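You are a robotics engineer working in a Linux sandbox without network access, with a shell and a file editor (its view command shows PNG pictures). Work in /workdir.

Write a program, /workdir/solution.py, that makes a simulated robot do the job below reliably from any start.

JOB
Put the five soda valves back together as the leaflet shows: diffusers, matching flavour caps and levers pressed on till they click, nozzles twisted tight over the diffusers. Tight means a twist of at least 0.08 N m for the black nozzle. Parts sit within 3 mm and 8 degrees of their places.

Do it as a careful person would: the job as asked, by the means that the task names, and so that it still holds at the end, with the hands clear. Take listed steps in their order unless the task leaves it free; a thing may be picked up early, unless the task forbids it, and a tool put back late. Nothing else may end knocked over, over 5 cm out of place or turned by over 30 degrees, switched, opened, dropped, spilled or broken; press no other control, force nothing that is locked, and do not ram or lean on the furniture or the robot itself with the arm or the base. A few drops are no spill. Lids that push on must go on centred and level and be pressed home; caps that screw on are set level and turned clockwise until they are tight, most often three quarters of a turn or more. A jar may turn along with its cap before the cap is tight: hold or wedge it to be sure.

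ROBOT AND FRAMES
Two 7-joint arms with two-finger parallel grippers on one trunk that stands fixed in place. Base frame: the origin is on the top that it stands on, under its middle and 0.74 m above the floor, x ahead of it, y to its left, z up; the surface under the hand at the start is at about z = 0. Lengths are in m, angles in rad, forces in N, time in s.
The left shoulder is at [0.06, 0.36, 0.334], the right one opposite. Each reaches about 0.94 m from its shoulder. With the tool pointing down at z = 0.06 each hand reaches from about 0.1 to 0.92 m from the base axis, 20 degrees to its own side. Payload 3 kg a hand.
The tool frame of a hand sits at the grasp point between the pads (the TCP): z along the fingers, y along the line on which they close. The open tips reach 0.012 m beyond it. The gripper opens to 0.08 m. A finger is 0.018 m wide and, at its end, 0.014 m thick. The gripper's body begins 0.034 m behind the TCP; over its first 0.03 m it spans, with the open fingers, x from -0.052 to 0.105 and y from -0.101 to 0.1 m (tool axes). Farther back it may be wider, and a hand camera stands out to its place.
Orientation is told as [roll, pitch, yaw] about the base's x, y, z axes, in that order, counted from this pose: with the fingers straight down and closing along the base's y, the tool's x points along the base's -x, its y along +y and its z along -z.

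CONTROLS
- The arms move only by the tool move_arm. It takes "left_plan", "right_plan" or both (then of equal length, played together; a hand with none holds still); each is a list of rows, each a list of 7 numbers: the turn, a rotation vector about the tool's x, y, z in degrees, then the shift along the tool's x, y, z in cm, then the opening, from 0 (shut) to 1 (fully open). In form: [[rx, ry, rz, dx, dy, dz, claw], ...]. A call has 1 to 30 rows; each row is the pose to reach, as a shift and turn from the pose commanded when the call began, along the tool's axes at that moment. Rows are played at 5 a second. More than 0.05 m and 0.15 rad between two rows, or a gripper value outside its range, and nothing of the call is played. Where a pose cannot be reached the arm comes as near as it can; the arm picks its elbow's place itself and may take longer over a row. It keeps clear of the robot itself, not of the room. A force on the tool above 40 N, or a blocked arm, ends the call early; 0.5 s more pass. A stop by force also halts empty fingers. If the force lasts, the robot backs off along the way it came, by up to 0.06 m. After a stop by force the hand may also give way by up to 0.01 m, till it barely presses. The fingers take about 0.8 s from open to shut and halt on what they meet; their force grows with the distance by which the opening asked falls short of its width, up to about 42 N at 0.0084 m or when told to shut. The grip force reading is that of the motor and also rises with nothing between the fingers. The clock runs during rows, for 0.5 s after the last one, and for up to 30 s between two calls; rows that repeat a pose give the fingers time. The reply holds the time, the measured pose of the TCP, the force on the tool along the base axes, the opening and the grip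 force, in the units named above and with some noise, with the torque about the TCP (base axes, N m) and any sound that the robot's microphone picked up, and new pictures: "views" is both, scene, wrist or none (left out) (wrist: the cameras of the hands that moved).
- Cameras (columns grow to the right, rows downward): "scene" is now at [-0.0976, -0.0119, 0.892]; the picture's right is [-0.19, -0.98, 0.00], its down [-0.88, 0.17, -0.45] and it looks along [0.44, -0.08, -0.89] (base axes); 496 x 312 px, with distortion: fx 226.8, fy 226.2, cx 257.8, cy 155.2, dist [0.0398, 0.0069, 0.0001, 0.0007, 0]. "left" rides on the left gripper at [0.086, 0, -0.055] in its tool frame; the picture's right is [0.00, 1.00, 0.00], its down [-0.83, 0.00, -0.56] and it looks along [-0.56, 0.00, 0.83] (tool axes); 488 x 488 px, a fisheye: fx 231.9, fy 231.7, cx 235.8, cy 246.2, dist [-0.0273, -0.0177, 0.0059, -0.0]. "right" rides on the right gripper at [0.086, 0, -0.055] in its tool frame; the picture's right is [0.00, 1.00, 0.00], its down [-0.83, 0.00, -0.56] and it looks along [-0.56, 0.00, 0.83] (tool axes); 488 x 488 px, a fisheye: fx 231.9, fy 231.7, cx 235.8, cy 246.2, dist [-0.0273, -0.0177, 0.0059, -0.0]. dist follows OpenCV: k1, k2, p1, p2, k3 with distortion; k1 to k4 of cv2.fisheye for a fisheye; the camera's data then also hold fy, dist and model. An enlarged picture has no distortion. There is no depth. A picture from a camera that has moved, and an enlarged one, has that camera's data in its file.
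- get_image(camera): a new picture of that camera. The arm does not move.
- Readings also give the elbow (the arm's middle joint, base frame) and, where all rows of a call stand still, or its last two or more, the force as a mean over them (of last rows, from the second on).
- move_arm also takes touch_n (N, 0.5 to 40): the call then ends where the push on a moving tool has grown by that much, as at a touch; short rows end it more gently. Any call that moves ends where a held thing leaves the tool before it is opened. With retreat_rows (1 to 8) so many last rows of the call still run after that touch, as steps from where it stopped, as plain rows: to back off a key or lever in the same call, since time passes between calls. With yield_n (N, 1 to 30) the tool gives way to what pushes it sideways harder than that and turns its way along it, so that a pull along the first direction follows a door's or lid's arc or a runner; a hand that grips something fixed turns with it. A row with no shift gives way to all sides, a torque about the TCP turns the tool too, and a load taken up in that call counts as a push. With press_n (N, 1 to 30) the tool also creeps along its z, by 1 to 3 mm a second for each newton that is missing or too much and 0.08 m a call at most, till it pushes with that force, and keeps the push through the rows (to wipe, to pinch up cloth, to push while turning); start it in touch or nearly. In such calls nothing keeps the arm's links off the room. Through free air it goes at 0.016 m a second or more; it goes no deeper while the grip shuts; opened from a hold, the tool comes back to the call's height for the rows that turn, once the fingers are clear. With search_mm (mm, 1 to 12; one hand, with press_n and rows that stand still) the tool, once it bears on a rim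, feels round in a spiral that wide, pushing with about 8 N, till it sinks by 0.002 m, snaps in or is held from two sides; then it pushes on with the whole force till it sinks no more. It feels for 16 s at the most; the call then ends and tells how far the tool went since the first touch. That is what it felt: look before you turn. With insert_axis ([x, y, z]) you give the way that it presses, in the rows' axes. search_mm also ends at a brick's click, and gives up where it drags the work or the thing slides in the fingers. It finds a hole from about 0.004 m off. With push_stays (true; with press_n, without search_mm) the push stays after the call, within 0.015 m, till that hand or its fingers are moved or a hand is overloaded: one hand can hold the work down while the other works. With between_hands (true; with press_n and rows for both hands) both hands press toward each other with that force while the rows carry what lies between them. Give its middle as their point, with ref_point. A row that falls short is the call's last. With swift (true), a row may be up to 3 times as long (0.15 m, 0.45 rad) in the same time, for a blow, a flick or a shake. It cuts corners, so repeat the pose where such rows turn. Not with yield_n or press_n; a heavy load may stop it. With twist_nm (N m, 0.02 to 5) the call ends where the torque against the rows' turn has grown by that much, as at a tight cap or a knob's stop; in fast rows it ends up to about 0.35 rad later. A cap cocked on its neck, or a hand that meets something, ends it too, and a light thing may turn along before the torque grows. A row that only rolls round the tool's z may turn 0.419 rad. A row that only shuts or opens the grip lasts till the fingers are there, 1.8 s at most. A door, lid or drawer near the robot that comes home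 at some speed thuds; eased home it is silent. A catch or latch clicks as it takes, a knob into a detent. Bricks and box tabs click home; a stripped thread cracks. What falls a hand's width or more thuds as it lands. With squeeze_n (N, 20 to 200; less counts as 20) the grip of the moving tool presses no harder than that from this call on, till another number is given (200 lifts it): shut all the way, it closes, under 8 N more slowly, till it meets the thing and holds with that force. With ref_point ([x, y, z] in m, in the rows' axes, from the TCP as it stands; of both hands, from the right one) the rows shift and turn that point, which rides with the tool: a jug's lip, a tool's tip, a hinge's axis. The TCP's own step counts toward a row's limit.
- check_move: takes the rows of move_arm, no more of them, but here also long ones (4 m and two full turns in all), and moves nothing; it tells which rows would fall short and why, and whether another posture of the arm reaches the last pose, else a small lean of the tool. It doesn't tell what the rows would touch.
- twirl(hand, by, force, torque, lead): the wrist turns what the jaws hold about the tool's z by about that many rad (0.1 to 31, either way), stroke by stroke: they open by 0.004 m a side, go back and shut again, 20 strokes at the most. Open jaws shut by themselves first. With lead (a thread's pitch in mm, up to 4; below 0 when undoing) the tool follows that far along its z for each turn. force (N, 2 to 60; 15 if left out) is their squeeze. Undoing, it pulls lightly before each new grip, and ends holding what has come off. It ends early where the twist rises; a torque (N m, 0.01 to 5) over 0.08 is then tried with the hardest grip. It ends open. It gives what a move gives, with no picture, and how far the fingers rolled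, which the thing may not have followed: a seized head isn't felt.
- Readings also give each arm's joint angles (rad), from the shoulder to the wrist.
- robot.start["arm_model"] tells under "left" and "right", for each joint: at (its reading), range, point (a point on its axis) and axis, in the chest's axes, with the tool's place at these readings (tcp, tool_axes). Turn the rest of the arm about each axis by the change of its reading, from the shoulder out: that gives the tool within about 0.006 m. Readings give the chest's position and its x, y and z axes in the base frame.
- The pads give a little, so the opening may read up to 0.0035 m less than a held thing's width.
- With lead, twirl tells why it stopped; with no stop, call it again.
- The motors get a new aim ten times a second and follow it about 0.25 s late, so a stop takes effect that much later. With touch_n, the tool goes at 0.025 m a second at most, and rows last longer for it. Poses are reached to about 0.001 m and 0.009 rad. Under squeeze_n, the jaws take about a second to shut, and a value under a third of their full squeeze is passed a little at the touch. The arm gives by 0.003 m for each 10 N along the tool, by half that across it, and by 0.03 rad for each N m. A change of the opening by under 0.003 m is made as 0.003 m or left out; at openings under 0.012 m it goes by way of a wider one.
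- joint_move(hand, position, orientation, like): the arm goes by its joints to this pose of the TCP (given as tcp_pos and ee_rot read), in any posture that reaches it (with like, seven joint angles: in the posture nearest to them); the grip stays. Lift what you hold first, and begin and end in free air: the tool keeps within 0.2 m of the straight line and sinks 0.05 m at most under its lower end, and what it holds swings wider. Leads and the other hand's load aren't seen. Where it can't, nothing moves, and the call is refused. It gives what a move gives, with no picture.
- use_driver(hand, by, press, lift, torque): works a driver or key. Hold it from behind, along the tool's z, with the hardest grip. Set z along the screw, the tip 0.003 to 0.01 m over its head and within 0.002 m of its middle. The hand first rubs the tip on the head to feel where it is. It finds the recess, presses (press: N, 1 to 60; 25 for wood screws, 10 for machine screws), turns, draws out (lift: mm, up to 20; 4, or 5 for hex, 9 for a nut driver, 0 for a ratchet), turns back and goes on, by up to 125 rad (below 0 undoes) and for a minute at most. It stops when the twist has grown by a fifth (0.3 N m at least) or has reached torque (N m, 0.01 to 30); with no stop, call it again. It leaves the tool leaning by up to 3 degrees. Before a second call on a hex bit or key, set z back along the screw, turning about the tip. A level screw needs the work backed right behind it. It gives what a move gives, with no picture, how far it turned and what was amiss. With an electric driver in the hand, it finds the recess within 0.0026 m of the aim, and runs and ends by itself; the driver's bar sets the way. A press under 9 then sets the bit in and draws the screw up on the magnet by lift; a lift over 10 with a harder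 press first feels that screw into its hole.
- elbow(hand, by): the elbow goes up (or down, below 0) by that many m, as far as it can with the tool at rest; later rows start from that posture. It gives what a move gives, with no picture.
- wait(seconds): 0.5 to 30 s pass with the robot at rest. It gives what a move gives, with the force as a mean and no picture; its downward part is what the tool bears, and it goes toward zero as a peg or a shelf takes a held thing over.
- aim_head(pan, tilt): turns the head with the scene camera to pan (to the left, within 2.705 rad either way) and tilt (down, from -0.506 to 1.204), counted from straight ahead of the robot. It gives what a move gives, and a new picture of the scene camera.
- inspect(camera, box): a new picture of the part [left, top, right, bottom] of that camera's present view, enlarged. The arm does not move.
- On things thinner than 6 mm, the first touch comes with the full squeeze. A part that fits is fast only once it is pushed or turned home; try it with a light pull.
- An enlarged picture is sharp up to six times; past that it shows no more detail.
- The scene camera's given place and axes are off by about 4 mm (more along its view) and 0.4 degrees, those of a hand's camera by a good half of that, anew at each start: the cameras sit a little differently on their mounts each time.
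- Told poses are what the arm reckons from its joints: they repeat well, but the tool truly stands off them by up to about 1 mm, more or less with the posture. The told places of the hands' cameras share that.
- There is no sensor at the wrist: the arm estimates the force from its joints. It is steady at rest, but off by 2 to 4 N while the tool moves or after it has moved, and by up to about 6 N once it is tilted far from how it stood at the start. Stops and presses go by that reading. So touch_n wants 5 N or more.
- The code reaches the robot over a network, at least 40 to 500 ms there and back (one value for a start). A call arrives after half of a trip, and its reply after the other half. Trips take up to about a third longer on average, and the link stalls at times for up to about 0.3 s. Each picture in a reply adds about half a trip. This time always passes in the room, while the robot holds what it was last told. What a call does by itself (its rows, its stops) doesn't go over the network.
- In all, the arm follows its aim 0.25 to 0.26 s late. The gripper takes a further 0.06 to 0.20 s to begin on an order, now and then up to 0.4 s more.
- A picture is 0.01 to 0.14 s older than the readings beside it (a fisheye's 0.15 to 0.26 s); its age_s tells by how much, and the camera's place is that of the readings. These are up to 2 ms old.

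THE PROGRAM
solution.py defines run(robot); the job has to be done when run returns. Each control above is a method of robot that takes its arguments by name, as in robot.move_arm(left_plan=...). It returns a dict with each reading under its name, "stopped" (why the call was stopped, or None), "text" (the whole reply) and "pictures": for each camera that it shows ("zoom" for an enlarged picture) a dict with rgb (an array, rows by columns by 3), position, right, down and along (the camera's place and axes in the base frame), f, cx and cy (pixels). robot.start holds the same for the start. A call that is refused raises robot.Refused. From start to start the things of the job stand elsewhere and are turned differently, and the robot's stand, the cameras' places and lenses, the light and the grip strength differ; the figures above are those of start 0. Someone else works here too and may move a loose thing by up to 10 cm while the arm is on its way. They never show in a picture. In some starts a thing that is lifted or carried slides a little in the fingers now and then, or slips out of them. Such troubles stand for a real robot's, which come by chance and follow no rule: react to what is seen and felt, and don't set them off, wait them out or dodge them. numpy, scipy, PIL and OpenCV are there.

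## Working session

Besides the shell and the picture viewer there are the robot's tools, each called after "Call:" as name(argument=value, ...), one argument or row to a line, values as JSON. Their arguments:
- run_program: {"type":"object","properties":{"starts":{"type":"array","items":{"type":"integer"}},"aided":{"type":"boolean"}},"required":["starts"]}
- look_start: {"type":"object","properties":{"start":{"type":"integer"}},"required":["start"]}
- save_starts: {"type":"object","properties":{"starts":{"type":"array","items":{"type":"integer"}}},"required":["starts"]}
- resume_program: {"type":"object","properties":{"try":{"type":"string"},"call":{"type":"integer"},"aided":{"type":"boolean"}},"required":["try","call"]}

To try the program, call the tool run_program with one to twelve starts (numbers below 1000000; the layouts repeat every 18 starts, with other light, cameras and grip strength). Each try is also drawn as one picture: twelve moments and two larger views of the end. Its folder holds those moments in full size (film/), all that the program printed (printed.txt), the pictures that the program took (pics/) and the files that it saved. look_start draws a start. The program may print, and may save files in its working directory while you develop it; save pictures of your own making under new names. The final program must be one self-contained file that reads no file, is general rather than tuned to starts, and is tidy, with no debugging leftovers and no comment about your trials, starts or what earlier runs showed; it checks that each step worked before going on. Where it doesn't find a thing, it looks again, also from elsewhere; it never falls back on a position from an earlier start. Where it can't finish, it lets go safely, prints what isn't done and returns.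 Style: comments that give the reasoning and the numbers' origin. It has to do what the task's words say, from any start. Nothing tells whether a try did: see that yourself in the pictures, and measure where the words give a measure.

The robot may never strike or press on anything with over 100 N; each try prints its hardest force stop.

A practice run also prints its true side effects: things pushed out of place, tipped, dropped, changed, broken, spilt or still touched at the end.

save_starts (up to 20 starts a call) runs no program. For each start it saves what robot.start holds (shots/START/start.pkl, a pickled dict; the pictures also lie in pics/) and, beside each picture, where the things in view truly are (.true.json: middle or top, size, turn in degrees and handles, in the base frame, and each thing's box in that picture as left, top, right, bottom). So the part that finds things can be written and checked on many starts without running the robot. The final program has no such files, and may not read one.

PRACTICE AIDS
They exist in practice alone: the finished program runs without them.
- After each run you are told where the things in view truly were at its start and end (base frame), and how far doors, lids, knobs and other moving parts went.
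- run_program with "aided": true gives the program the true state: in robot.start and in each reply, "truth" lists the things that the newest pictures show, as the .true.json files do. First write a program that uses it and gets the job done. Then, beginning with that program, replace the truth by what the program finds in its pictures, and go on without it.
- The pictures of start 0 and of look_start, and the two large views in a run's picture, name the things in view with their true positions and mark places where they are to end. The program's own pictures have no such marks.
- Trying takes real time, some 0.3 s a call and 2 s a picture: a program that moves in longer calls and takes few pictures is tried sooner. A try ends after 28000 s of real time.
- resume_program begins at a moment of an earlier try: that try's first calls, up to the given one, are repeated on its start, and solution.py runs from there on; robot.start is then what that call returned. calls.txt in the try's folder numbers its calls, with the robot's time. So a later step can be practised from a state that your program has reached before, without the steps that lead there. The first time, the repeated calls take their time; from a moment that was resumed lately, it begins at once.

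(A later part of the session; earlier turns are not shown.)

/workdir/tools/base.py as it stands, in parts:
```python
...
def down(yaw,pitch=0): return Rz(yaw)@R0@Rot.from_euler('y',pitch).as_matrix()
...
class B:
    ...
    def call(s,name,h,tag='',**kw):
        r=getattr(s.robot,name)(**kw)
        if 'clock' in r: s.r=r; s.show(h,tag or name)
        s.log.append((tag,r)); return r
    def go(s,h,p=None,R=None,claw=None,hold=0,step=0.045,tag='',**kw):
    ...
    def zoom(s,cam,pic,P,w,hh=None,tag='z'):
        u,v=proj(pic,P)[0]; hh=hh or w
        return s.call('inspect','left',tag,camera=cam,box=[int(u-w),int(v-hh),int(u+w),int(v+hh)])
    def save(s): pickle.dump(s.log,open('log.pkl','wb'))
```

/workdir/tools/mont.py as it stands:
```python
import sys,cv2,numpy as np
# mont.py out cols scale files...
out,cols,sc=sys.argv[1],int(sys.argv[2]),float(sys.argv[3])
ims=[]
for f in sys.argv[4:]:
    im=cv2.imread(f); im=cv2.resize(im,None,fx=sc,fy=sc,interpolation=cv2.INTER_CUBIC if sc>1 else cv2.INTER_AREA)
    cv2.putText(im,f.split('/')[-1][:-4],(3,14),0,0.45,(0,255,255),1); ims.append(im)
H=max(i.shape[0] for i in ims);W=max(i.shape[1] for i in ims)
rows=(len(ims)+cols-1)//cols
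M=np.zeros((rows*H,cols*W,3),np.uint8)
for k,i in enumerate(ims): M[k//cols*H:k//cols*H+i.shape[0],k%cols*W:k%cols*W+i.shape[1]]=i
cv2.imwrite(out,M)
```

Call:
run_program(
  starts=[0],
  aided=true,
)

```text
start 0: the program crashed; ended at 93 s after 44 calls; force stops 0; side effects: none; picture: runs/006_start0/film.png
truly, at the start (base frame, m): white diffuser middle [0.347, 0.097, 0.011], turned -175.0 degrees; white diffuser middle [0.278, -0.041, 0.011], turned -128.0 degrees; white diffuser middle [0.594, 0.296, 0.011], turned 70.0 degrees; white diffuser middle [0.493, -0.026, 0.011], turned 111.0 degrees; white diffuser middle [0.472, 0.039, 0.011], turned -174.0 degrees; black nozzle middle [0.39, 0.275, 0.022], turned -32.0 degrees; black nozzle middle [0.264, 0.014, 0.022], turned -69.0 degrees; black nozzle middle [0.32, 0.166, 0.022], turned -40.0 degrees; black nozzle middle [0.17, 0.027, 0.022], turned 72.0 degrees; black nozzle middle [0.484, -0.176, 0.022], turned 136.0 degrees; brown flavour cap middle [0.272, -0.472, 0.009], turned -142.0 degrees; orange flavour cap middle [0.512, -0.323, 0.009], turned 150.0 degrees; blue flavour cap middle [0.342, -0.353, 0.009], turned -178.0 degrees; green flavour cap middle [0.247, -0.219, 0.009], turned 23.0 degrees; red flavour cap middle [0.365, -0.476, 0.009], turned 130.0 degrees; cup lever middle [0.425, -0.405, 0.05], turned -90.0 degrees
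truly, at the end (base frame, m): white diffuser middle [0.278, -0.041, 0.011], turned -128.0 degrees; white diffuser middle [0.594, 0.296, 0.011], turned 70.0 degrees; white diffuser middle [0.493, -0.026, 0.011], turned 111.0 degrees; white diffuser middle [0.472, 0.039, 0.011], turned -174.0 degrees; black nozzle middle [0.39, 0.275, 0.022], turned -32.0 degrees; black nozzle middle [0.264, 0.014, 0.022], turned -69.0 degrees; black nozzle middle [0.365, 0.006, 0.072], turned 147.0 degrees; black nozzle middle [0.17, 0.027, 0.022], turned 72.0 degrees; black nozzle middle [0.484, -0.176, 0.022], turned 136.0 degrees; brown flavour cap middle [0.272, -0.472, 0.009], turned -142.0 degrees; orange flavour cap middle [0.512, -0.323, 0.009], turned 150.0 degrees; blue flavour cap middle [0.342, -0.353, 0.009], turned -178.0 degrees; green flavour cap middle [0.247, -0.219, 0.009], turned 23.0 degrees; red flavour cap middle [0.365, -0.476, 0.009], turned 130.0 degrees; cup lever middle [0.425, -0.405, 0.05], turned -90.0 degrees; cup lever middle [0.425, -0.465, 0.05], turned -90.0 degrees
one []
move_arm 84.9 [0.2878, -0.4742, 0.1625] [0.0, 0.0, 0.0] [-1.3, 2.2, 1.4] [-0.1, -0.08, -0.05] 0.08 0.0 None ['right hand out of reach, approached as far as the arm can: row 7 (row 7: joint 2, 4 at its end (1 is at the shoulder); short by 0.02 m and 0.0 rad)']
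move_arm 85.6 [0.2899, -0.4746, 0.1381] [0.004, 0.011, 0.0] [-0.2, 1.3, 1.4] [-0.21, 0.04, 0.02] 0.08 0.1 None ['right hand out of reach, approached as far as the arm can: row 1 (row 1: joint 2, 4 at its end (1 is at the shoulder); short by 0.013 m and 0.0 rad)']
move_arm 87.5 [0.2896, -0.4747, 0.0779] [0.002, 0.009, 0.0] [0.0, 2.2, 1.0] [-0.24, 0.08, 0.17] 0.056 0.1 None []
shut 88.9 [0.2896, -0.4747, 0.0779] [0.002, 0.009, 0.0] [-0.1, 2.4, 0.5] [-0.24, 0.06, 0.18] 0.0 33.1 None []
lift 91.1 [0.2903, -0.4754, 0.1921] [0.002, 0.009, 0.0] [-0.9, 1.3, -0.7] [-0.19, -0.05, -0.04] 0.0 32.6 None []
move_arm 92.3 [0.2957, -0.423, 0.1925] [0.0, 0.009, 0.0] [0.2, 1.4, 2.3] [-0.35, -0.01, 0.01] 0.0 32.8 None ["right hand out of reach, approached as far as the arm can: row 2 (row 2: the arm would meet the robot's body; short by 0.034 m and 0.0 rad)"]
move_arm 93.0 [0.2982, -0.4229, 0.1847] [0.004, 0.017, 0.0] [0.3, 1.7, 2.2] [-0.2, 0.05, 0.04] 0.0 32.0 None ['right hand out of reach, approached as far as the arm can: row 1 (row 1: joint 2, 4 at its end (1 is at the shoulder); short by 0.009 m and 0.0 rad)']
Traceback (most recent call last):
  File "solution.py", line 74, in run
    pic=b.go(h,[0.3135,0.006,0.060+0.016+0.003],hold=3,views='wrist',step=0.02)['pictures'][h]; b.zoom(h,pic,[0.3135,0.006,0.065],60,tag='over')
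                                                                                                ~~~~~~^^^^^^^^^^^^^^^^^^^^^^^^^^^^^^^^^^^^^^^^^^
  File "solution.py", line 43, in zoom
    return s.call('inspect','left',tag,camera=cam,box=[int(u-w),int(v-hh),int(u+w),int(v+hh)])
           ~~~~~~^^^^^^^^^^^^^^^^^^^^^^^^^^^^^^^^^^^^^^^^^^^^^^^^^^^^^^^^^^^^^^^^^^^^^^^^^^^^^
  File "solution.py", line 26, in call
    r=getattr(s.robot,name)(**kw)
Refused: 544 is not a number from 0 to 488
```

```bash
cd /workdir; D=$(ls -d runs/* | tail -1); grep -v "^move_arm.*None \[\]" $D/printed.txt | cut -c1-600; python3 tools/mont.py /tmp/a.png 5 0.75 $D/pics/*_zoom.png
```

```text
shut 9.8 [0.3463, 0.097, 0.0156] [0.003, -0.002, 1.569] [-0.3, 0.6, 0.4] [-0.12, -0.06, 0.17] 0.017 42.1 None []
lift 12.0 [0.3471, 0.0969, 0.1299] [0.003, -0.002, 1.569] [-0.1, 2.3, -0.8] [-0.27, 0.07, -0.17] 0.017 41.8 None []
press 20.3 [0.3652, 0.0063, 0.0719] [-0.002, -0.003, 0.001] [1.2, 0.0, 2.8] [-0.05, 0.1, 0.24] 0.017 41.9 stopped in row 4 (left hand): it sank and bears again, or is held from two sides; the commanded pose is now the measured one ['the left tool went since the first touch: [-0.0001, 0.0005, -0.0088]', 'heard: snap']
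shut 30.1 [0.3194, 0.1659, 0.0197] [0.002, 0.0, 0.002] [2.8, 1.1, 0.5] [-0.06, 0.24, 0.13] 0.0324 42.0 None []
lift 32.6 [0.3198, 0.1659, 0.13] [0.002, 0.0, 0.002] [-0.6, 1.0, -1.2] [0.04, -0.27, -0.16] 0.0324 41.5 None []
press 54.0 [0.3639, 0.0061, 0.072] [0.01, 0.003, -0.016] [0.1, 0.4, 11.8] [-0.19, 0.27, 0.06] 0.0324 41.9 None ['the left tool went since the first touch: [0.0001, 0.0, -0.0001]']
twirl 70.5 [0.365, 0.0064, 0.0694] [-0.003, 0.012, -2.051] [1.8, 2.2, -0.7] [-0.19, 0.21, -0.08] 0.05 0.0 the twist at the wrist rose to the torque asked for ['fingers rolled: 2.688', 'strokes: 3']
move_arm 84.9 [0.2878, -0.4742, 0.1625] [0.0, 0.0, 0.0] [-1.3, 2.2, 1.4] [-0.1, -0.08, -0.05] 0.08 0.0 None ['right hand out of reach, approached as far as the arm can: row 7 (row 7: joint 2, 4 at its end (1 is at the shoulder); short by 0.02 m and 0.0 rad)']
move_arm 85.6 [0.2899, -0.4746, 0.1381] [0.004, 0.011, 0.0] [-0.2, 1.3, 1.4] [-0.21, 0.04, 0.02] 0.08 0.1 None ['right hand out of reach, approached as far as the arm can: row 1 (row 1: joint 2, 4 at its end (1 is at the shoulder); short by 0.013 m and 0.0 rad)']
shut 88.9 [0.2896, -0.4747, 0.0779] [0.002, 0.009, 0.0] [-0.1, 2.4, 0.5] [-0.24, 0.06, 0.18] 0.0 33.1 None []
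lift 91.1 [0.2903, -0.4754, 0.1921] [0.002, 0.009, 0.0] [-0.9, 1.3, -0.7] [-0.19, -0.05, -0.04] 0.0 32.6 None []
move_arm 92.3 [0.2957, -0.423, 0.1925] [0.0, 0.009, 0.0] [0.2, 1.4, 2.3] [-0.35, -0.01, 0.01] 0.0 32.8 None ["right hand out of reach, approached as far as the arm can: row 2 (row 2: the arm would meet the robot's body; short by 0.034 m and 0.0 rad)"]
move_arm 93.0 [0.2982, -0.4229, 0.1847] [0.004, 0.017, 0.0] [0.3, 1.7, 2.2] [-0.2, 0.05, 0.04] 0.0 32.0 None ['right hand out of reach, approached as far as the arm can: row 1 (row 1: joint 2, 4 at its end (1 is at the shoulder); short by 0.009 m and 0.0 rad)']
Traceback (most recent call last):
  File "solution.py", line 74, in run
    pic=b.go(h,[0.3135,0.006,0.060+0.016+0.003],hold=3,views='wrist',step=0.02)['pictures'][h]; b.zoom(h,pic,[0.3135,0.006,0.065],60,tag='over')
                                                                                                ~~~~~~^^^^^^^^^^^^^^^^^^^^^^^^^^^^^^^^^^^^^^^^^^
  File "solution.py", line 43, in zoom
    return s.call('inspect','left',tag,camera=cam,box=[int(u-w),int(v-hh),int(u+w),int(v+hh)])
           ~~~~~~^^^^^^^^^^^^^^^^^^^^^^^^^^^^^^^^^^^^^^^^^^^^^^^^^^^^^^^^^^^^^^^^^^^^^^^^^^^^^
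  File "solution.py", line 26, in call
    r=getattr(s.robot,name)(**kw)
Refused: 544 is not a number from 0 to 488
```

View /tmp/a.png

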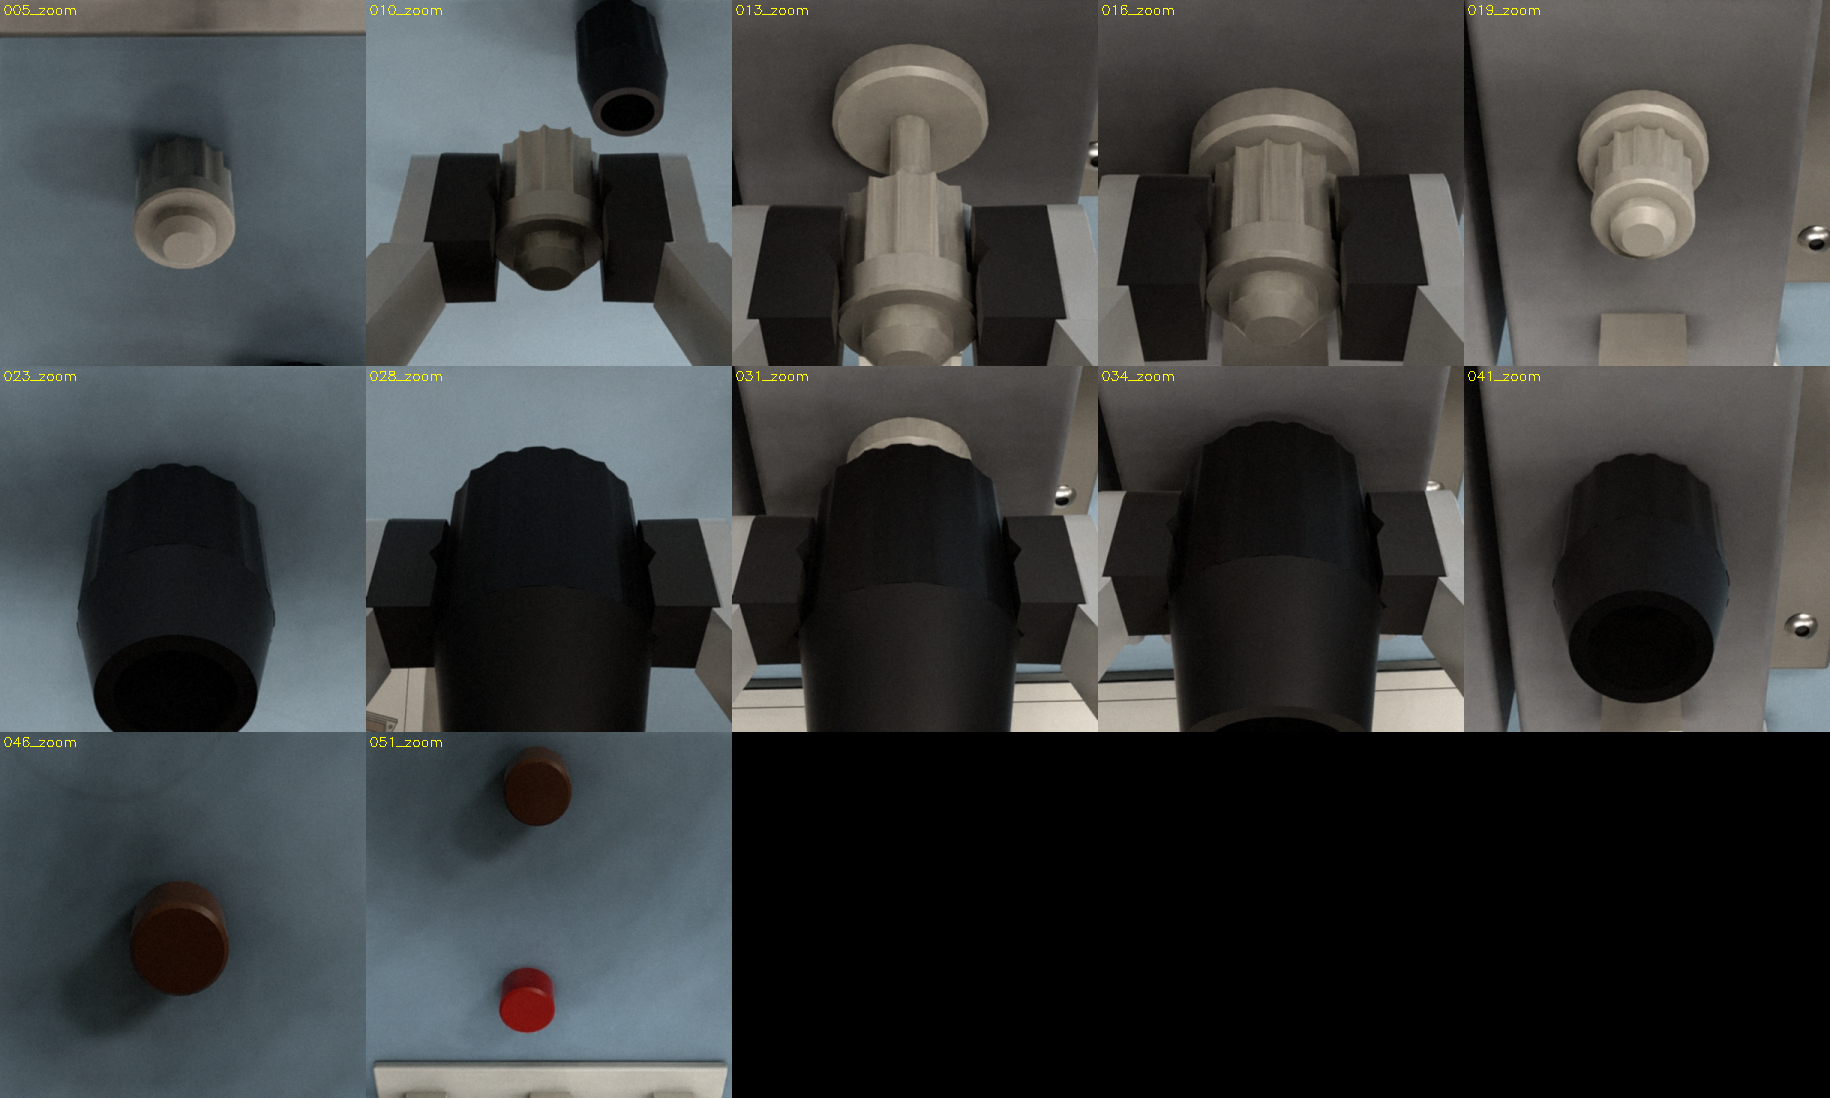

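```bash
cd /workdir; cat tools/base.py > solution.py; cat >> solution.py <<'EOF'
def run(robot):
    b=B(robot)
    def pick(h,x,y,z,yaw,op,top=0.13):
        b.go(h,[x,y,max(top,0.15)],down(yaw),claw=1)
        pic=b.go(h,[x,y,z+0.06],hold=2,views='wrist')['pictures'][h]
        b.zoom(h,pic,[x,y,z*0.6],60,tag='part')
        b.go(h,claw=op)
        b.go(h,[x,y,z],claw=op,hold=2,step=0.02)
        b.go(h,claw=0,tag='shut')
        pic=b.go(h,[x,y,top],hold=2,views='wrist',tag='lift',step=0.02)['pictures'][h]
        b.zoom(h,pic,[x,y,top-z*0.4],70,tag='held')
    h='right'
    pick(h,0.247,-0.219,0.016,0.6,0.7) if 0 else pick(h,0.342,-0.353,0.016,1.57,0.6)
    b.go(h,[0.3135,-0.13,0.13],down(0))
    pic=b.go(h,[0.3135,-0.13,0.060+0.016+0.003],hold=3,views='wrist',step=0.02)['pictures'][h]; b.zoom(h,pic,[0.3135,-0.13,0.065],60,tag='over')
    r=b.go(h,hold=3,press_n=25,search_mm=3,tag='press'); print({k:v for k,v in r.items() if k not in('truth','text') and not k.startswith(('left','right_'))})
    b.zoom(h,pic,[0.3135,-0.13,0.07],60,tag='on')
    b.go(h,claw=0.6); pic=b.go(h,[0.3135,-0.13,0.15],hold=2,views='wrist')['pictures'][h]; b.zoom(h,pic,[0.3135,-0.13,0.06],50,tag='done')
    pick(h,0.425,-0.405,0.082,1.5708,0.4,top=0.2)
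    b.go(h,[0.4167,0.006,0.2])
    pic=b.go(h,[0.4167,0.006,0.068+0.076+0.003],hold=3,views='wrist',step=0.02)['pictures'][h]; b.zoom(h,pic,[0.4167,0.006,0.09],70,tag='over')
    b.go(h,hold=3,press_n=25,search_mm=3,tag='press')
    b.zoom(h,pic,[0.4167,0.006,0.09],70,tag='on')
    b.go(h,claw=0.5); pic=b.go(h,[0.4167,0.006,0.2],hold=2,views='wrist')['pictures'][h]; b.zoom(h,pic,[0.40,0.006,0.09],90,tag='done')
    print(robot.check_move(right_plan=[[0,0,0,0,0,-10,1],[0,0,0,20,0,-10,1]]))
    print(robot.check_move(right_plan=[[0,0,0,0,0,-10,1],[0,0,0,-70,0,-10,1]]))
    b.go(h,[0.4,-0.4,0.35],down(0))
    b.go(h,[0.2,-0.72,0.35],down(-1.2))
    b.go('left',[0.2,0.72,0.35],down(1.2))
    for pan,tilt in [(0,1.1),(0,0.5),(1.3,0.6),(-1.3,0.6),(2.5,0.7),(-2.5,0.7)]:
        b.call('aim_head',h,pan=pan,tilt=tilt)
    b.save()
EOF
sed -i 's/print(robot.check_move(\(.*\)))$/print({k:v for k,v in robot.check_move(\1).items() if k!="truth"})/' solution.py
```

```text
(no output)
```

```bash
cd /workdir; sed -n 26,38p runs/006_start0/calls.txt
```

```text
26 36.4 s inspect
27 54.0 s move_arm
28 54.0 s inspect
29 70.5 s twirl
30 71.6 s move_arm
31 72.6 s move_arm
32 76.6 s move_arm
33 76.7 s inspect
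34 79.7 s move_arm
35 84.9 s move_arm
36 85.6 s move_arm
37 85.7 s inspect
38 87.5 s move_arm
```

Call:
resume_program(
  try="runs/006_start0",
  call=34,
  aided=true,
)

```text
start 0: the program ran to its end; ended at 166 s after 43 calls; force stops 1, the hardest at 40 N; side effects: none; picture: runs/007_start0/film.png
truly, at the start (base frame, m): white diffuser middle [0.347, 0.097, 0.011], turned -175.0 degrees; white diffuser middle [0.278, -0.041, 0.011], turned -128.0 degrees; white diffuser middle [0.594, 0.296, 0.011], turned 70.0 degrees; white diffuser middle [0.493, -0.026, 0.011], turned 111.0 degrees; white diffuser middle [0.472, 0.039, 0.011], turned -174.0 degrees; black nozzle middle [0.39, 0.275, 0.022], turned -32.0 degrees; black nozzle middle [0.264, 0.014, 0.022], turned -69.0 degrees; black nozzle middle [0.32, 0.166, 0.022], turned -40.0 degrees; black nozzle middle [0.17, 0.027, 0.022], turned 72.0 degrees; black nozzle middle [0.484, -0.176, 0.022], turned 136.0 degrees; brown flavour cap middle [0.272, -0.472, 0.009], turned -142.0 degrees; orange flavour cap middle [0.512, -0.323, 0.009], turned 150.0 degrees; blue flavour cap middle [0.342, -0.353, 0.009], turned -178.0 degrees; green flavour cap middle [0.247, -0.219, 0.009], turned 23.0 degrees; red flavour cap middle [0.365, -0.476, 0.009], turned 130.0 degrees; cup lever middle [0.425, -0.405, 0.05], turned -90.0 degrees
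truly, at the end (base frame, m): white diffuser middle [0.365, 0.006, 0.067], turned 96.0 degrees; white diffuser middle [0.278, -0.041, 0.011], turned -128.0 degrees; white diffuser middle [0.594, 0.296, 0.011], turned 70.0 degrees; white diffuser middle [0.493, -0.026, 0.011], turned 111.0 degrees; white diffuser middle [0.472, 0.039, 0.011], turned -174.0 degrees; black nozzle middle [0.39, 0.275, 0.022], turned -32.0 degrees; black nozzle middle [0.264, 0.014, 0.022], turned -69.0 degrees; black nozzle middle [0.365, 0.006, 0.072], turned 147.0 degrees; black nozzle middle [0.484, -0.176, 0.022], turned 136.0 degrees; brown flavour cap middle [0.272, -0.472, 0.009], turned -142.0 degrees; orange flavour cap middle [0.512, -0.323, 0.009], turned 150.0 degrees; blue flavour cap middle [0.342, -0.353, 0.009], turned -178.0 degrees; green flavour cap middle [0.247, -0.219, 0.009], turned 23.0 degrees; red flavour cap middle [0.365, -0.476, 0.009], turned 130.0 degrees; cup lever middle [0.417, 0.006, 0.094], turned -90.0 degrees; cup lever middle [0.425, -0.465, 0.05], turned -90.0 degrees
7.8, -0.4] [-0.73, 0.0, 0.08] 0.0075 41.7 stopped in row 4 (right hand): it sank and bears again, or is held from two sides; the commanded pose is now the measured one ['the right tool went since the first touch: [-0.0011, -0.0017, -0.0013]', 'heard: snap', 'stops so far: 1, the hardest at 40 N']
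move_arm 141.2 [0.4166, 0.0054, 0.125] [-0.014, -0.009, 1.564] [-1.2, 2.3, 0.3] [-0.29, -0.2, 0.04] 0.0404 0.1 None ['stops so far: 1, the hardest at 40 N']
move_arm 142.6 [0.4157, 0.0036, 0.1997] [-0.023, -0.028, 1.564] [1.3, 1.8, 1.3] [-0.25, 0.05, 0.01] 0.0404 0.1 None ['stops so far: 1, the hardest at 40 N']
{'stopped': None, 'text': 'every row is in reach', 'every row is in reach': '', 'pictures': {}}
{'stopped': None, 'text': 'right hand would fall short: row 2 (row 2: the arm would meet the other arm; short by 0.458 m and 0.0 rad; no clear posture reaches the last pose from here)', 'right hand would fall short': 'row 2 (row 2: the arm would meet the other arm; short by 0.458 m and 0.0 rad; no clear posture reaches the last pose from here)', 'pictures': {}}
move_arm 145.8 [0.3983, -0.4041, 0.3451] [0.018, -0.007, -0.002] [-0.8, 1.3, -0.9] [-0.29, -0.04, 0.0] 0.0404 0.0 None ['stops so far: 1, the hardest at 40 N']
move_arm 148.4 [0.1971, -0.7237, 0.3395] [0.009, 0.009, -1.201] [-1.0, 1.2, 1.9] [-0.08, 0.0, -0.01] 0.0404 0.1 None ['stops so far: 1, the hardest at 40 N']
move_arm 150.7 [0.1995, 0.72, 0.3518] [0.0, 0.002, 1.206] [2.6, -0.7, -0.4] [0.18, 0.31, -0.2] 0.064 0.1 None ['stops so far: 1, the hardest at 40 N']
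aim_head 151.9 [0.1976, -0.7238, 0.3397] [0.009, 0.009, -1.201] [-1.2, 1.8, 2.0] [-0.12, -0.09, -0.05] 0.0404 0.1 None ['stops so far: 1, the hardest at 40 N']
aim_head 153.4 [0.1976, -0.7238, 0.3397] [0.009, 0.009, -1.201] [-1.2, 1.8, 2.0] [-0.15, -0.09, -0.08] 0.0404 0.0 None ['stops so far: 1, the hardest at 40 N']
aim_head 155.4 [0.1976, -0.7238, 0.3397] [0.009, 0.009, -1.201] [-1.2, 1.6, 1.9] [-0.13, -0.1, -0.06] 0.0404 0.1 None ['stops so far: 1, the hardest at 40 N']
aim_head 158.2 [0.1976, -0.7238, 0.3397] [0.009, 0.009, -1.201] [-1.0, 1.8, 2.2] [-0.15, -0.08, -0.05] 0.0404 0.1 None ['stops so far: 1, the hardest at 40 N']
aim_head 161.8 [0.1976, -0.7237, 0.3397] [0.009, 0.009, -1.201] [-1.1, 1.7, 2.1] [-0.15, -0.09, -0.06] 0.0404 0.0 None ['stops so far: 1, the hardest at 40 N']
aim_head 166.2 [0.1976, -0.7238, 0.3397] [0.009, 0.009, -1.201] [-1.1, 1.8, 2.0] [-0.14, -0.09, -0.05] 0.0404 0.2 None ['stops so far: 1, the hardest at 40 N']
```

```bash
cd /workdir; D=$(ls -d runs/* | tail -1); grep -v -e "^move_arm.*None \[\]" -e ^aim_head $D/printed.txt | cut -c1-900; python3 tools/mont.py /tmp/a.png 5 0.75 $D/pics/*_zoom.png; python3 tools/mont.py /tmp/b.png 3 1.2 $(ls $D/pics/*_scene.png | tail -6)
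```

```text
move_arm 84.5 [0.342, -0.3528, 0.0794] [0.002, -0.002, 1.569] [-1.4, 2.8, 0.7] [-0.17, -0.11, -0.06] 0.08 0.1 None ["right hand out of reach, approached as far as the arm can: row 2 (row 2: the arm would meet the robot's body; short by 0.003 m and 0.0 rad)"]
move_arm 86.6 [0.3419, -0.353, 0.0793] [0.002, -0.002, 1.567] [-1.9, 2.5, 1.0] [-0.14, -0.22, 0.03] 0.048 0.1 None ["right hand out of reach, approached as far as the arm can: row 1 (row 1: the arm would meet the robot's body; short by 0.015 m and 0.0 rad)"]
shut 88.0 [0.3419, -0.3531, 0.0792] [0.002, -0.002, 1.567] [-1.7, 2.6, 1.2] [-0.18, -0.2, 0.0] 0.0 33.0 None []
lift 90.1 [0.3417, -0.3531, 0.1932] [0.002, -0.002, 1.567] [1.6, 2.2, 2.7] [-0.17, 0.04, -0.1] 0.0 32.5 None []
press 104.2 [0.311, -0.1309, 0.0714] [0.0, -0.002, 0.0] [0.9, 1.5, -0.1] [-0.12, 0.15, 0.13] 0.0 0.2 stopped in row 4 (right hand): the force on the tool passed its limit at 40 N (the readings are from after the stop); the commanded pose is now the measured one ['the right tool went since the first touch: [-0.0021, -0.0006, 0.0]', 'stops so far: 1, the hardest at 40 N']
{'stopped': 'stopped in row 4 (right hand): the force on the tool passed its limit at 40 N (the readings are from after the stop); the commanded pose is now the measured one', 'clock': 104.2, "right joints allow a turn about the tool's z of": [2.094, -4.538], 'the right tool went since the first touch': [-0.0021, -0.0006, 0.0], 'chest position': [-0.0002, 0.0002, 0.3342], 'chest axes': [[1.0, 0.0, 0.0], [0.0, 1.0, -0.0001], [0.0, 0.0001, 1.0]], 'head pan, tilt': [-0.188, 1.101], 'stops so far': '1, the hardest at 40 N', 'stopped in row 4 (right hand)': 'the force on the tool passed its limit at 40 N (the readings are from after the stop); the commanded pose is now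 the measured one', 'pictures': {}}
move_arm 105.6 [0.3112, -0.1308, 0.0713] [0.0, -0.002, 0.0] [1.0, 1.4, -0.2] [-0.1, 0.12, 0.16] 0.0479 0.0 None ['stops so far: 1, the hardest at 40 N']
move_arm 107.0 [0.3136, -0.1301, 0.1501] [0.0, -0.002, 0.0] [0.0, 2.8, 0.4] [-0.17, 0.02, 0.13] 0.0479 0.1 None ['stops so far: 1, the hardest at 40 N']
move_arm 110.1 [0.4244, -0.4061, 0.1992] [0.003, -0.005, 1.575] [0.5, 1.3, 0.4] [-0.19, 0.11, 0.02] 0.0798 0.0 None ['stops so far: 1, the hardest at 40 N']
move_arm 111.5 [0.4248, -0.4047, 0.1413] [0.002, -0.002, 1.573] [-1.2, 1.4, 1.5] [-0.07, -0.16, 0.01] 0.0798 0.1 None ['stops so far: 1, the hardest at 40 N']
move_arm 113.2 [0.4247, -0.4047, 0.1412] [0.002, -0.002, 1.573] [-1.1, 1.4, 1.5] [-0.05, -0.13, 0.03] 0.0322 0.1 None ['stops so far: 1, the hardest at 40 N']
move_arm 115.0 [0.4248, -0.4047, 0.0813] [0.002, -0.002, 1.573] [-0.3, 1.0, 0.2] [-0.07, -0.01, -0.07] 0.0322 0.1 None ['stops so far: 1, the hardest at 40 N']
shut 116.2 [0.4248, -0.4047, 0.0813] [0.002, -0.002, 1.573] [-0.4, 0.9, 0.2] [-0.08, -0.04, -0.06] 0.0074 41.5 None ['stops so far: 1, the hardest at 40 N']
lift 118.8 [0.4243, -0.4053, 0.1999] [0.002, -0.001, 1.574] [1.7, 0.0, 1.5] [0.05, 0.23, -0.18] 0.0074 41.6 None ['stops so far: 1, the hardest at 40 N']
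move_arm 122.3 [0.417, 0.0052, 0.2008] [0.002, -0.003, 1.572] [1.3, 1.8, -1.1] [-0.12, 0.02, 0.12] 0.0074 41.8 None ['stops so far: 1, the hardest at 40 N']
move_arm 124.8 [0.4174, 0.0061, 0.1477] [0.002, -0.002, 1.574] [-0.1, 2.2, 0.4] [-0.08, -0.04, -0.04] 0.0074 42.0 None ['stops so far: 1, the hardest at 40 N']
press 139.1 [0.4163, 0.0048, 0.125] [-0.02, -0.017, 1.564] [1.4, 7.8, -0.4] [-0.73, 0.0, 0.08] 0.0075 41.7 stopped in row 4 (right hand): it sank and bears again, or is held from two sides; the commanded pose is now the measured one ['the right tool went since the first touch: [-0.0011, -0.0017, -0.0013]', 'heard: snap', 'stops so far: 1, the hardest at 40 N']
move_arm 141.2 [0.4166, 0.0054, 0.125] [-0.014, -0.009, 1.564] [-1.2, 2.3, 0.3] [-0.29, -0.2, 0.04] 0.0404 0.1 None ['stops so far: 1, the hardest at 40 N']
move_arm 142.6 [0.4157, 0.0036, 0.1997] [-0.023, -0.028, 1.564] [1.3, 1.8, 1.3] [-0.25, 0.05, 0.01] 0.0404 0.1 None ['stops so far: 1, the hardest at 40 N']
{'stopped': None, 'text': 'every row is in reach', 'every row is in reach': '', 'pictures': {}}
{'stopped': None, 'text': 'right hand would fall short: row 2 (row 2: the arm would meet the other arm; short by 0.458 m and 0.0 rad; no clear posture reaches the last pose from here)', 'right hand would fall short': 'row 2 (row 2: the arm would meet the other arm; short by 0.458 m and 0.0 rad; no clear posture reaches the last pose from here)', 'pictures': {}}
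move_arm 145.8 [0.3983, -0.4041, 0.3451] [0.018, -0.007, -0.002] [-0.8, 1.3, -0.9] [-0.29, -0.04, 0.0] 0.0404 0.0 None ['stops so far: 1, the hardest at 40 N']
move_arm 148.4 [0.1971, -0.7237, 0.3395] [0.009, 0.009, -1.201] [-1.0, 1.2, 1.9] [-0.08, 0.0, -0.01] 0.0404 0.1 None ['stops so far: 1, the hardest at 40 N']
move_arm 150.7 [0.1995, 0.72, 0.3518] [0.0, 0.002, 1.206] [2.6, -0.7, -0.4] [0.18, 0.31, -0.2] 0.064 0.1 None ['stops so far: 1, the hardest at 40 N']
```

View /tmp/a.png

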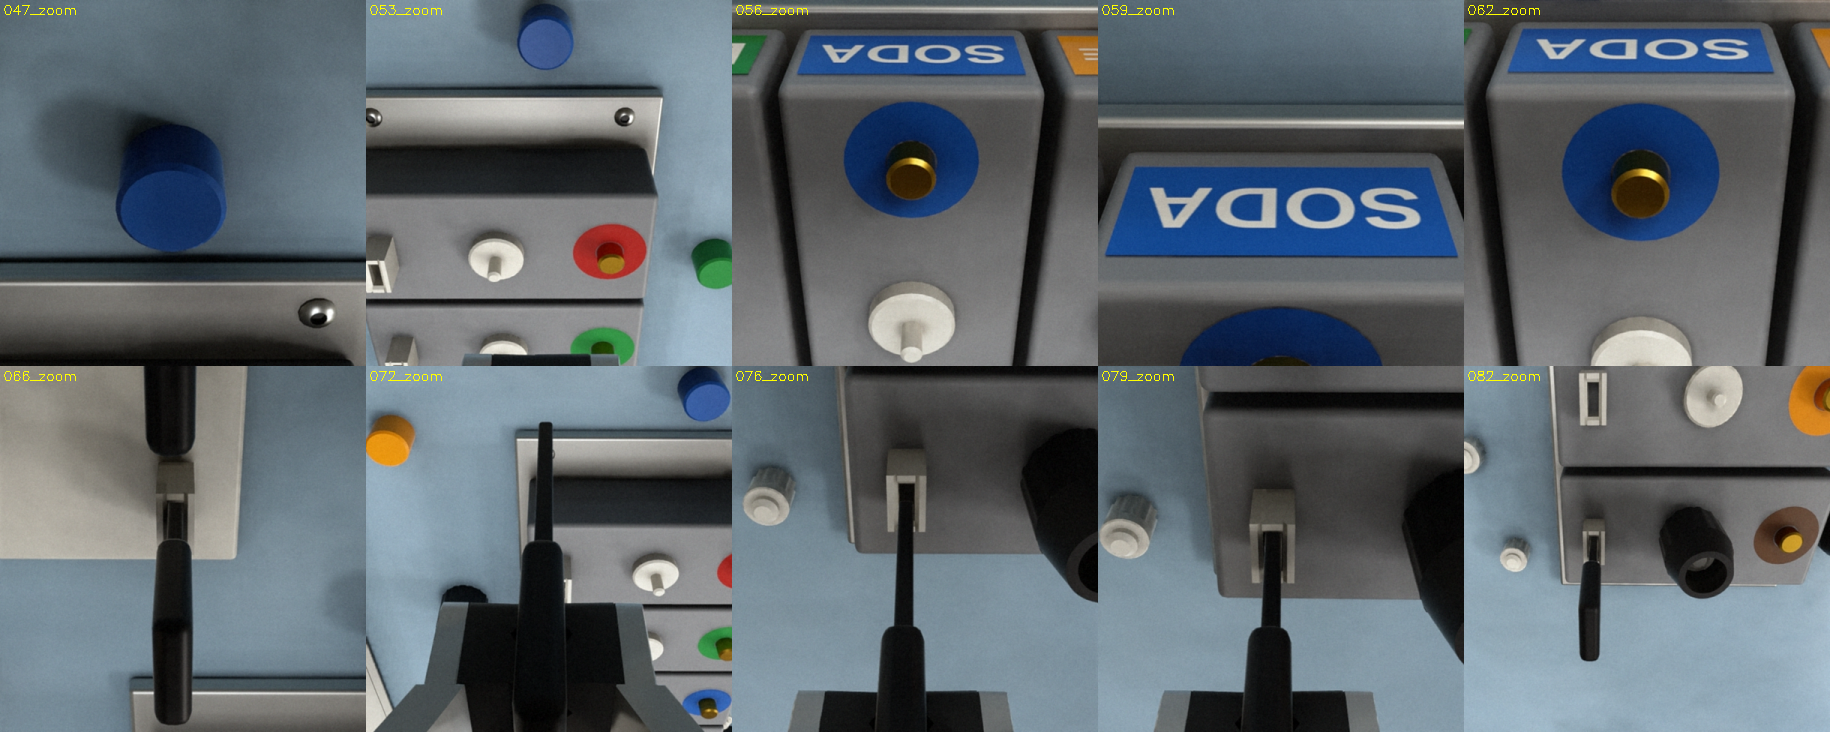

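View /tmp/b.png

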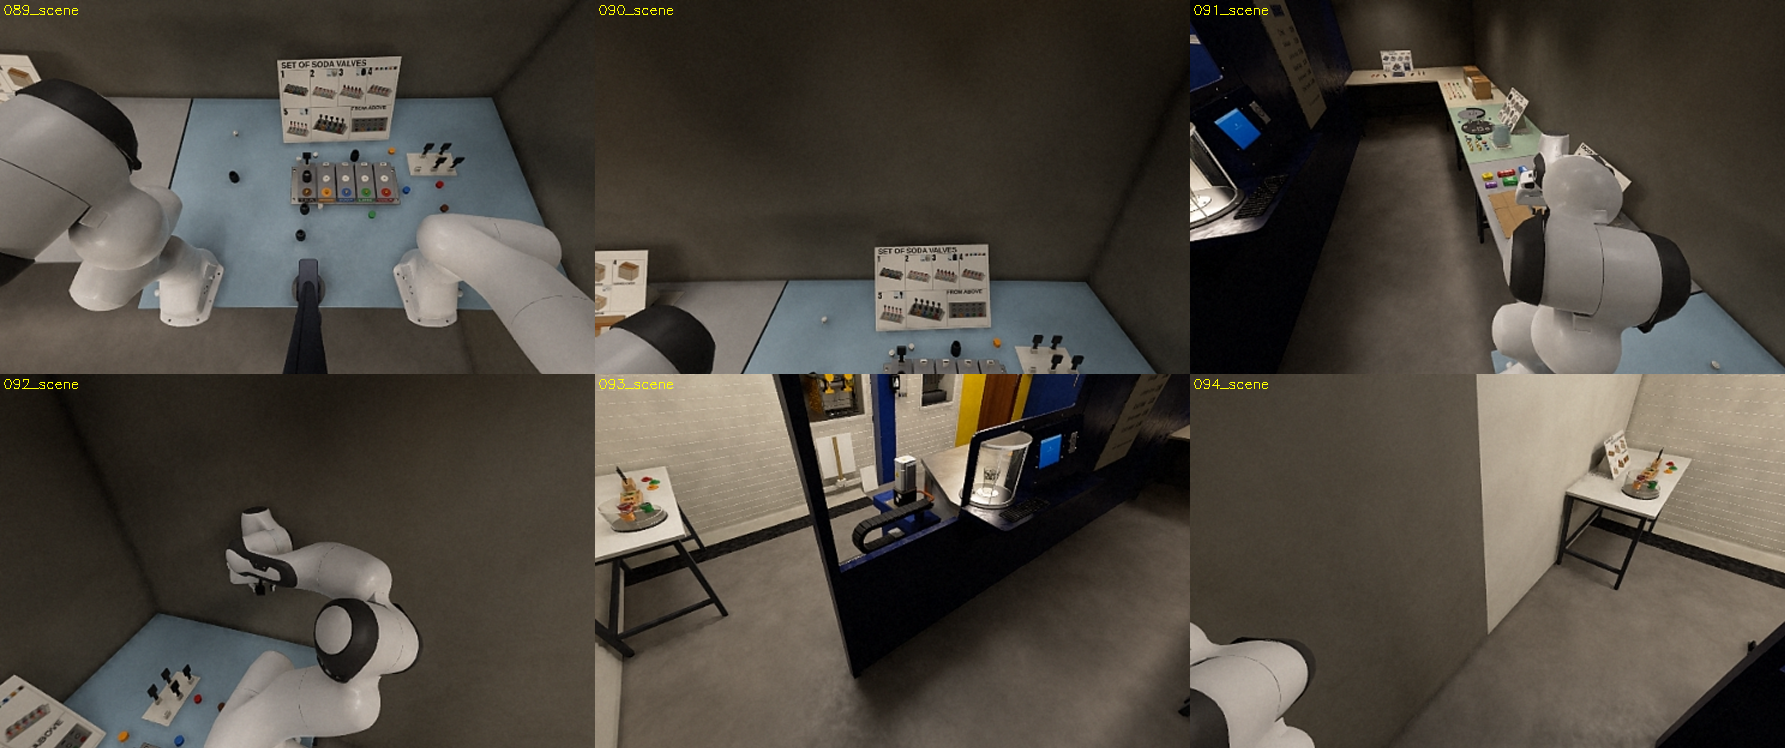

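```bash
cd /workdir; cat tools/base.py > solution.py; cat >> solution.py <<'EOF'
import re,time
def run(robot):
    b=B(robot); h='left'
    b.go(h,[0.5,0.36,0.3],hold=3)
    def chk(poses):
        p0,Ra=b.cmd[h]
        rows=[[*np.degrees(Rot.from_matrix(Ra.T@R).as_rotvec()),*(Ra.T@(p-p0)*100),0.6] for p,R in poses]
        return robot.check_move(left_plan=[[float(v) for v in r] for r in rows])['text']
    S=np.array([0.06,0.36,0]); t0=time.time(); out=[]
    for az in (-90,-45,0,50):
        u=np.array([np.cos(np.radians(az)),np.sin(np.radians(az)),0])
        for yaw in (0,45,90,179):
            line=''
            for tilt in (-20,0,15,30,45):
                # tilt>0: fingers point inward
                T=Rot.from_rotvec(np.cross([0,0,1],u)*np.radians(tilt)).as_matrix()
                R=T@down(np.radians(az+yaw))
                r0=0.45 if az>-80 else 0.3
                a0=np.radians(max(az,-60)); u0=np.array([np.cos(a0),np.sin(a0),0])
                t=chk([(S+u0*0.45+[0,0,0.2],down(a0+np.radians(yaw/2))),(S+u0*0.42+[0,0,0.016],down(a0+np.radians(yaw))),(S+u*r0+[0,0,0.016],R),(S+u*0.05+[0,0,0.016],R)])
                out.append((az,yaw,tilt,t))
                m=re.findall(r'row (\d): (.*?); short by ([\d.]+) m and ([\d.]+)',t)
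                line+=' | %d: '%tilt+(' '.join('r%s %.3f/%s %s'%(a,float(c)+0.05,d,w.replace('the arm would meet ','')[:13]) for a,w,c,d in m[:1]))
            print(az,yaw,line)
    print(time.time()-t0); print(out[30]); print(out[1]); print(out[60])
EOF
python3 -c "
import json,numpy as np
for s in range(18):
    T={}
    for c in ('scene','left','right'):
        for t in json.load(open(f'shots/{s}/pics/000_{c}.true.json'))['things']: T[(t['name'],tuple(t['centre']))]=t
    o=[]
    for (n,c) in T:
        r=[np.hypot(c[0]-0.06,c[1]-y) for y in (0.36,-0.36)]
        if not any(0.31<v<0.72 for v in r) or c[0]<0.13: o.append('%s(%.3f,%.3f) %.2f/%.2f'%(n.split()[-1][:3],c[0],c[1],*r))
    print(s,sum('lever' not in n for n,c in T),o)
"
```

```text
0 15 ['cap(0.272,-0.472) 0.86/0.24', 'cap(0.342,-0.353) 0.77/0.28']
1 14 ['cap(0.327,-0.453) 0.86/0.28', 'cap(0.271,-0.452) 0.84/0.23']
2 15 ['dif(0.210,0.555) 0.25/0.93', 'dif(0.221,0.484) 0.20/0.86', 'cap(0.125,-0.219) 0.58/0.16']
3 13 ['noz(0.221,0.386) 0.16/0.76', 'cap(0.328,-0.313) 0.72/0.27']
4 15 ['noz(0.110,-0.089) 0.45/0.28', 'cap(0.272,-0.458) 0.85/0.23', 'cap(0.215,-0.407) 0.78/0.16']
5 12 ['noz(0.239,0.378) 0.18/0.76', 'noz(0.320,0.364) 0.26/0.77']
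6 14 ['cap(0.367,-0.325) 0.75/0.31']
7 15 ['noz(0.267,0.379) 0.21/0.77']
8 15 ['dif(0.345,0.349) 0.29/0.76', 'dif(0.314,0.390) 0.26/0.79', 'cap(0.098,-0.231) 0.59/0.13']
9 15 ['dif(0.223,0.371) 0.16/0.75', 'dif(0.280,0.372) 0.22/0.76', 'dif(0.301,0.447) 0.26/0.84', 'dif(0.283,0.511) 0.27/0.90', 'noz(0.104,0.122) 0.24/0.48']
10 14 ['dif(0.294,0.442) 0.25/0.84', 'noz(0.333,0.497) 0.31/0.90', 'noz(0.214,0.382) 0.16/0.76', 'cap(0.243,-0.341) 0.72/0.18']
11 15 ['dif(0.303,0.547) 0.31/0.94', 'noz(0.230,0.427) 0.18/0.81', 'cap(0.116,-0.179) 0.54/0.19']
12 14 ['cap(0.300,-0.455) 0.85/0.26']
13 14 ['dif(0.322,0.353) 0.26/0.76', 'dif(0.290,0.413) 0.24/0.81', 'cap(0.231,-0.406) 0.78/0.18']
14 14 []
15 15 ['dif(0.184,0.380) 0.13/0.75']
16 14 ['dif(0.312,0.472) 0.28/0.87', 'dif(0.363,0.420) 0.31/0.84', 'noz(0.269,0.414) 0.22/0.80']
17 15 ['dif(0.349,0.411) 0.29/0.82', 'noz(0.271,0.425) 0.22/0.81', 'cap(0.087,-0.058) 0.42/0.30', 'cap(0.282,-0.416) 0.81/0.23', 'cap(0.050,-0.213) 0.57/0.15']
```

Call:
run_program(
  starts=[0],
  aided=true,
)

```text
start 0: the program ran to its end; ended at 8 s after 81 calls; force stops 0; side effects: none; picture: runs/008_start0/film.png
truly, at the start (base frame, m): white diffuser middle [0.347, 0.097, 0.011], turned -175.0 degrees; white diffuser middle [0.278, -0.041, 0.011], turned -128.0 degrees; white diffuser middle [0.594, 0.296, 0.011], turned 70.0 degrees; white diffuser middle [0.493, -0.026, 0.011], turned 111.0 degrees; white diffuser middle [0.472, 0.039, 0.011], turned -174.0 degrees; black nozzle middle [0.39, 0.275, 0.022], turned -32.0 degrees; black nozzle middle [0.264, 0.014, 0.022], turned -69.0 degrees; black nozzle middle [0.32, 0.166, 0.022], turned -40.0 degrees; black nozzle middle [0.17, 0.027, 0.022], turned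 72.0 degrees; black nozzle middle [0.484, -0.176, 0.022], turned 136.0 degrees; brown flavour cap middle [0.272, -0.472, 0.009], turned -142.0 degrees; orange flavour cap middle [0.512, -0.323, 0.009], turned 150.0 degrees; blue flavour cap middle [0.342, -0.353, 0.009], turned -178.0 degrees; green flavour cap middle [0.247, -0.219, 0.009], turned 23.0 degrees; red flavour cap middle [0.365, -0.476, 0.009], turned 130.0 degrees; cup lever middle [0.425, -0.405, 0.05], turned -90.0 degrees
truly, at the end (base frame, m): white diffuser middle [0.347, 0.097, 0.011], turned -175.0 degrees; white diffuser middle [0.278, -0.041, 0.011], turned -128.0 degrees; white diffuser middle [0.594, 0.296, 0.011], turned 70.0 degrees; white diffuser middle [0.493, -0.026, 0.011], turned 111.0 degrees; white diffuser middle [0.472, 0.039, 0.011], turned -174.0 degrees; black nozzle middle [0.39, 0.275, 0.022], turned -32.0 degrees; black nozzle middle [0.264, 0.014, 0.022], turned -69.0 degrees; black nozzle middle [0.32, 0.166, 0.022], turned -40.0 degrees; black nozzle middle [0.17, 0.027, 0.022], turned 72.0 degrees; black nozzle middle [0.484, -0.176, 0.022], turned 136.0 degrees; brown flavour cap middle [0.272, -0.472, 0.009], turned -142.0 degrees; orange flavour cap middle [0.512, -0.323, 0.009], turned 150.0 degrees; blue flavour cap middle [0.342, -0.353, 0.009], turned -178.0 degrees; green flavour cap middle [0.247, -0.219, 0.009], turned 23.0 degrees; red flavour cap middle [0.365, -0.476, 0.009], turned 130.0 degrees; cup lever middle [0.425, -0.405, 0.05], turned -90.0 degrees
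t's b | 45: r4 0.138/0.0 the robot's b
-45 45  | -20: r4 0.217/0.0 the robot's b | 0: r4 0.178/0.0 the robot's b | 15: r4 0.168/0.0 joint 4 at it | 30: r4 0.157/0.0 the robot's b | 45: r4 0.140/0.0 the robot's b
-45 90  | -20: r4 0.231/0.0 the robot's b | 0: r4 0.206/0.0 the robot's b | 15: r4 0.205/0.0 joint 4, 7 at | 30: r4 0.171/0.0 the robot's b | 45: r4 0.153/0.0 the robot's b
-45 179  | -20: r2 0.065/0.122 joint 7 at it | 0: r2 0.065/0.122 joint 7 at it | 15: r2 0.065/0.122 joint 7 at it | 30: r2 0.065/0.122 joint 7 at it | 45: r2 0.065/0.122 joint 7 at it
0 0  | -20: r4 0.228/0.0 the robot's b | 0: r4 0.212/0.0 joint 4, 6 at | 15: r4 0.191/0.0 the robot's b | 30: r4 0.163/0.0 the robot's b | 45: r4 0.135/0.0 the robot's b
0 45  | -20: r4 0.215/0.0 the robot's b | 0: r4 0.172/0.0 the robot's b | 15: r4 0.168/0.0 joint 4 at it | 30: r4 0.136/0.0 the robot's b | 45: r4 0.135/0.0 the robot's b
0 90  | -20: r4 0.228/0.0 the robot's b | 0: r4 0.212/0.0 joint 4, 6 at | 15: r4 0.188/0.0 the robot's b | 30: r4 0.168/0.0 the robot's b | 45: r4 0.150/0.0 the robot's b
0 179  | -20: r2 0.063/0.105 joint 7 at it | 0: r2 0.063/0.105 joint 7 at it | 15: r2 0.063/0.105 joint 7 at it | 30: r2 0.063/0.105 joint 7 at it | 45: r2 0.063/0.105 joint 7 at it
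50 0  | -20: r4 0.222/0.0 the robot's b | 0: r4 0.212/0.0 joint 4, 6 at | 15: r4 0.183/0.0 the robot's b | 30: r4 0.156/0.0 the robot's b | 45: r4 0.129/0.0 the robot's b
50 45  | -20: r4 0.214/0.0 the robot's b | 0: r4 0.165/0.0 the robot's b | 15: r4 0.168/0.0 joint 4 at it | 30: r4 0.128/0.0 the robot's b | 45: r4 0.128/0.0 the robot's b
50 90  | -20: r4 0.221/0.0 the robot's b | 0: r4 0.212/0.0 joint 4, 6 at | 15: r4 0.182/0.0 the robot's b | 30: r4 0.161/0.0 the robot's b | 45: r4 0.143/0.0 the robot's b
50 179  | -20: r4 0.204/0.0 the robot's b | 0: r4 0.149/0.0 the robot's b | 15: r4 0.206/0.0 the robot's b | 30: r4 0.157/0.0 the robot's b | 45: r4 0.101/0.0 the robot's b
44.16246724128723
(-45, 90, -20, "left hand would fall short: row 4 (row 4: the arm would meet the robot's body; short by 0.181 m and 0.0 rad; no clear posture reaches the last pose from here)")
(-90, 0, 0, "left hand would fall short: row 3, 4 (row 3: the arm would meet the robot's body; short by 0.073 m and 0.175 rad; no clear posture reaches the last pose from here)")
(50, 0, -20, "left hand would fall short: row 4 (row 4: the arm would meet the robot's body; short by 0.172 m and 0.0 rad; no clear posture reaches the last pose from here)")
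```

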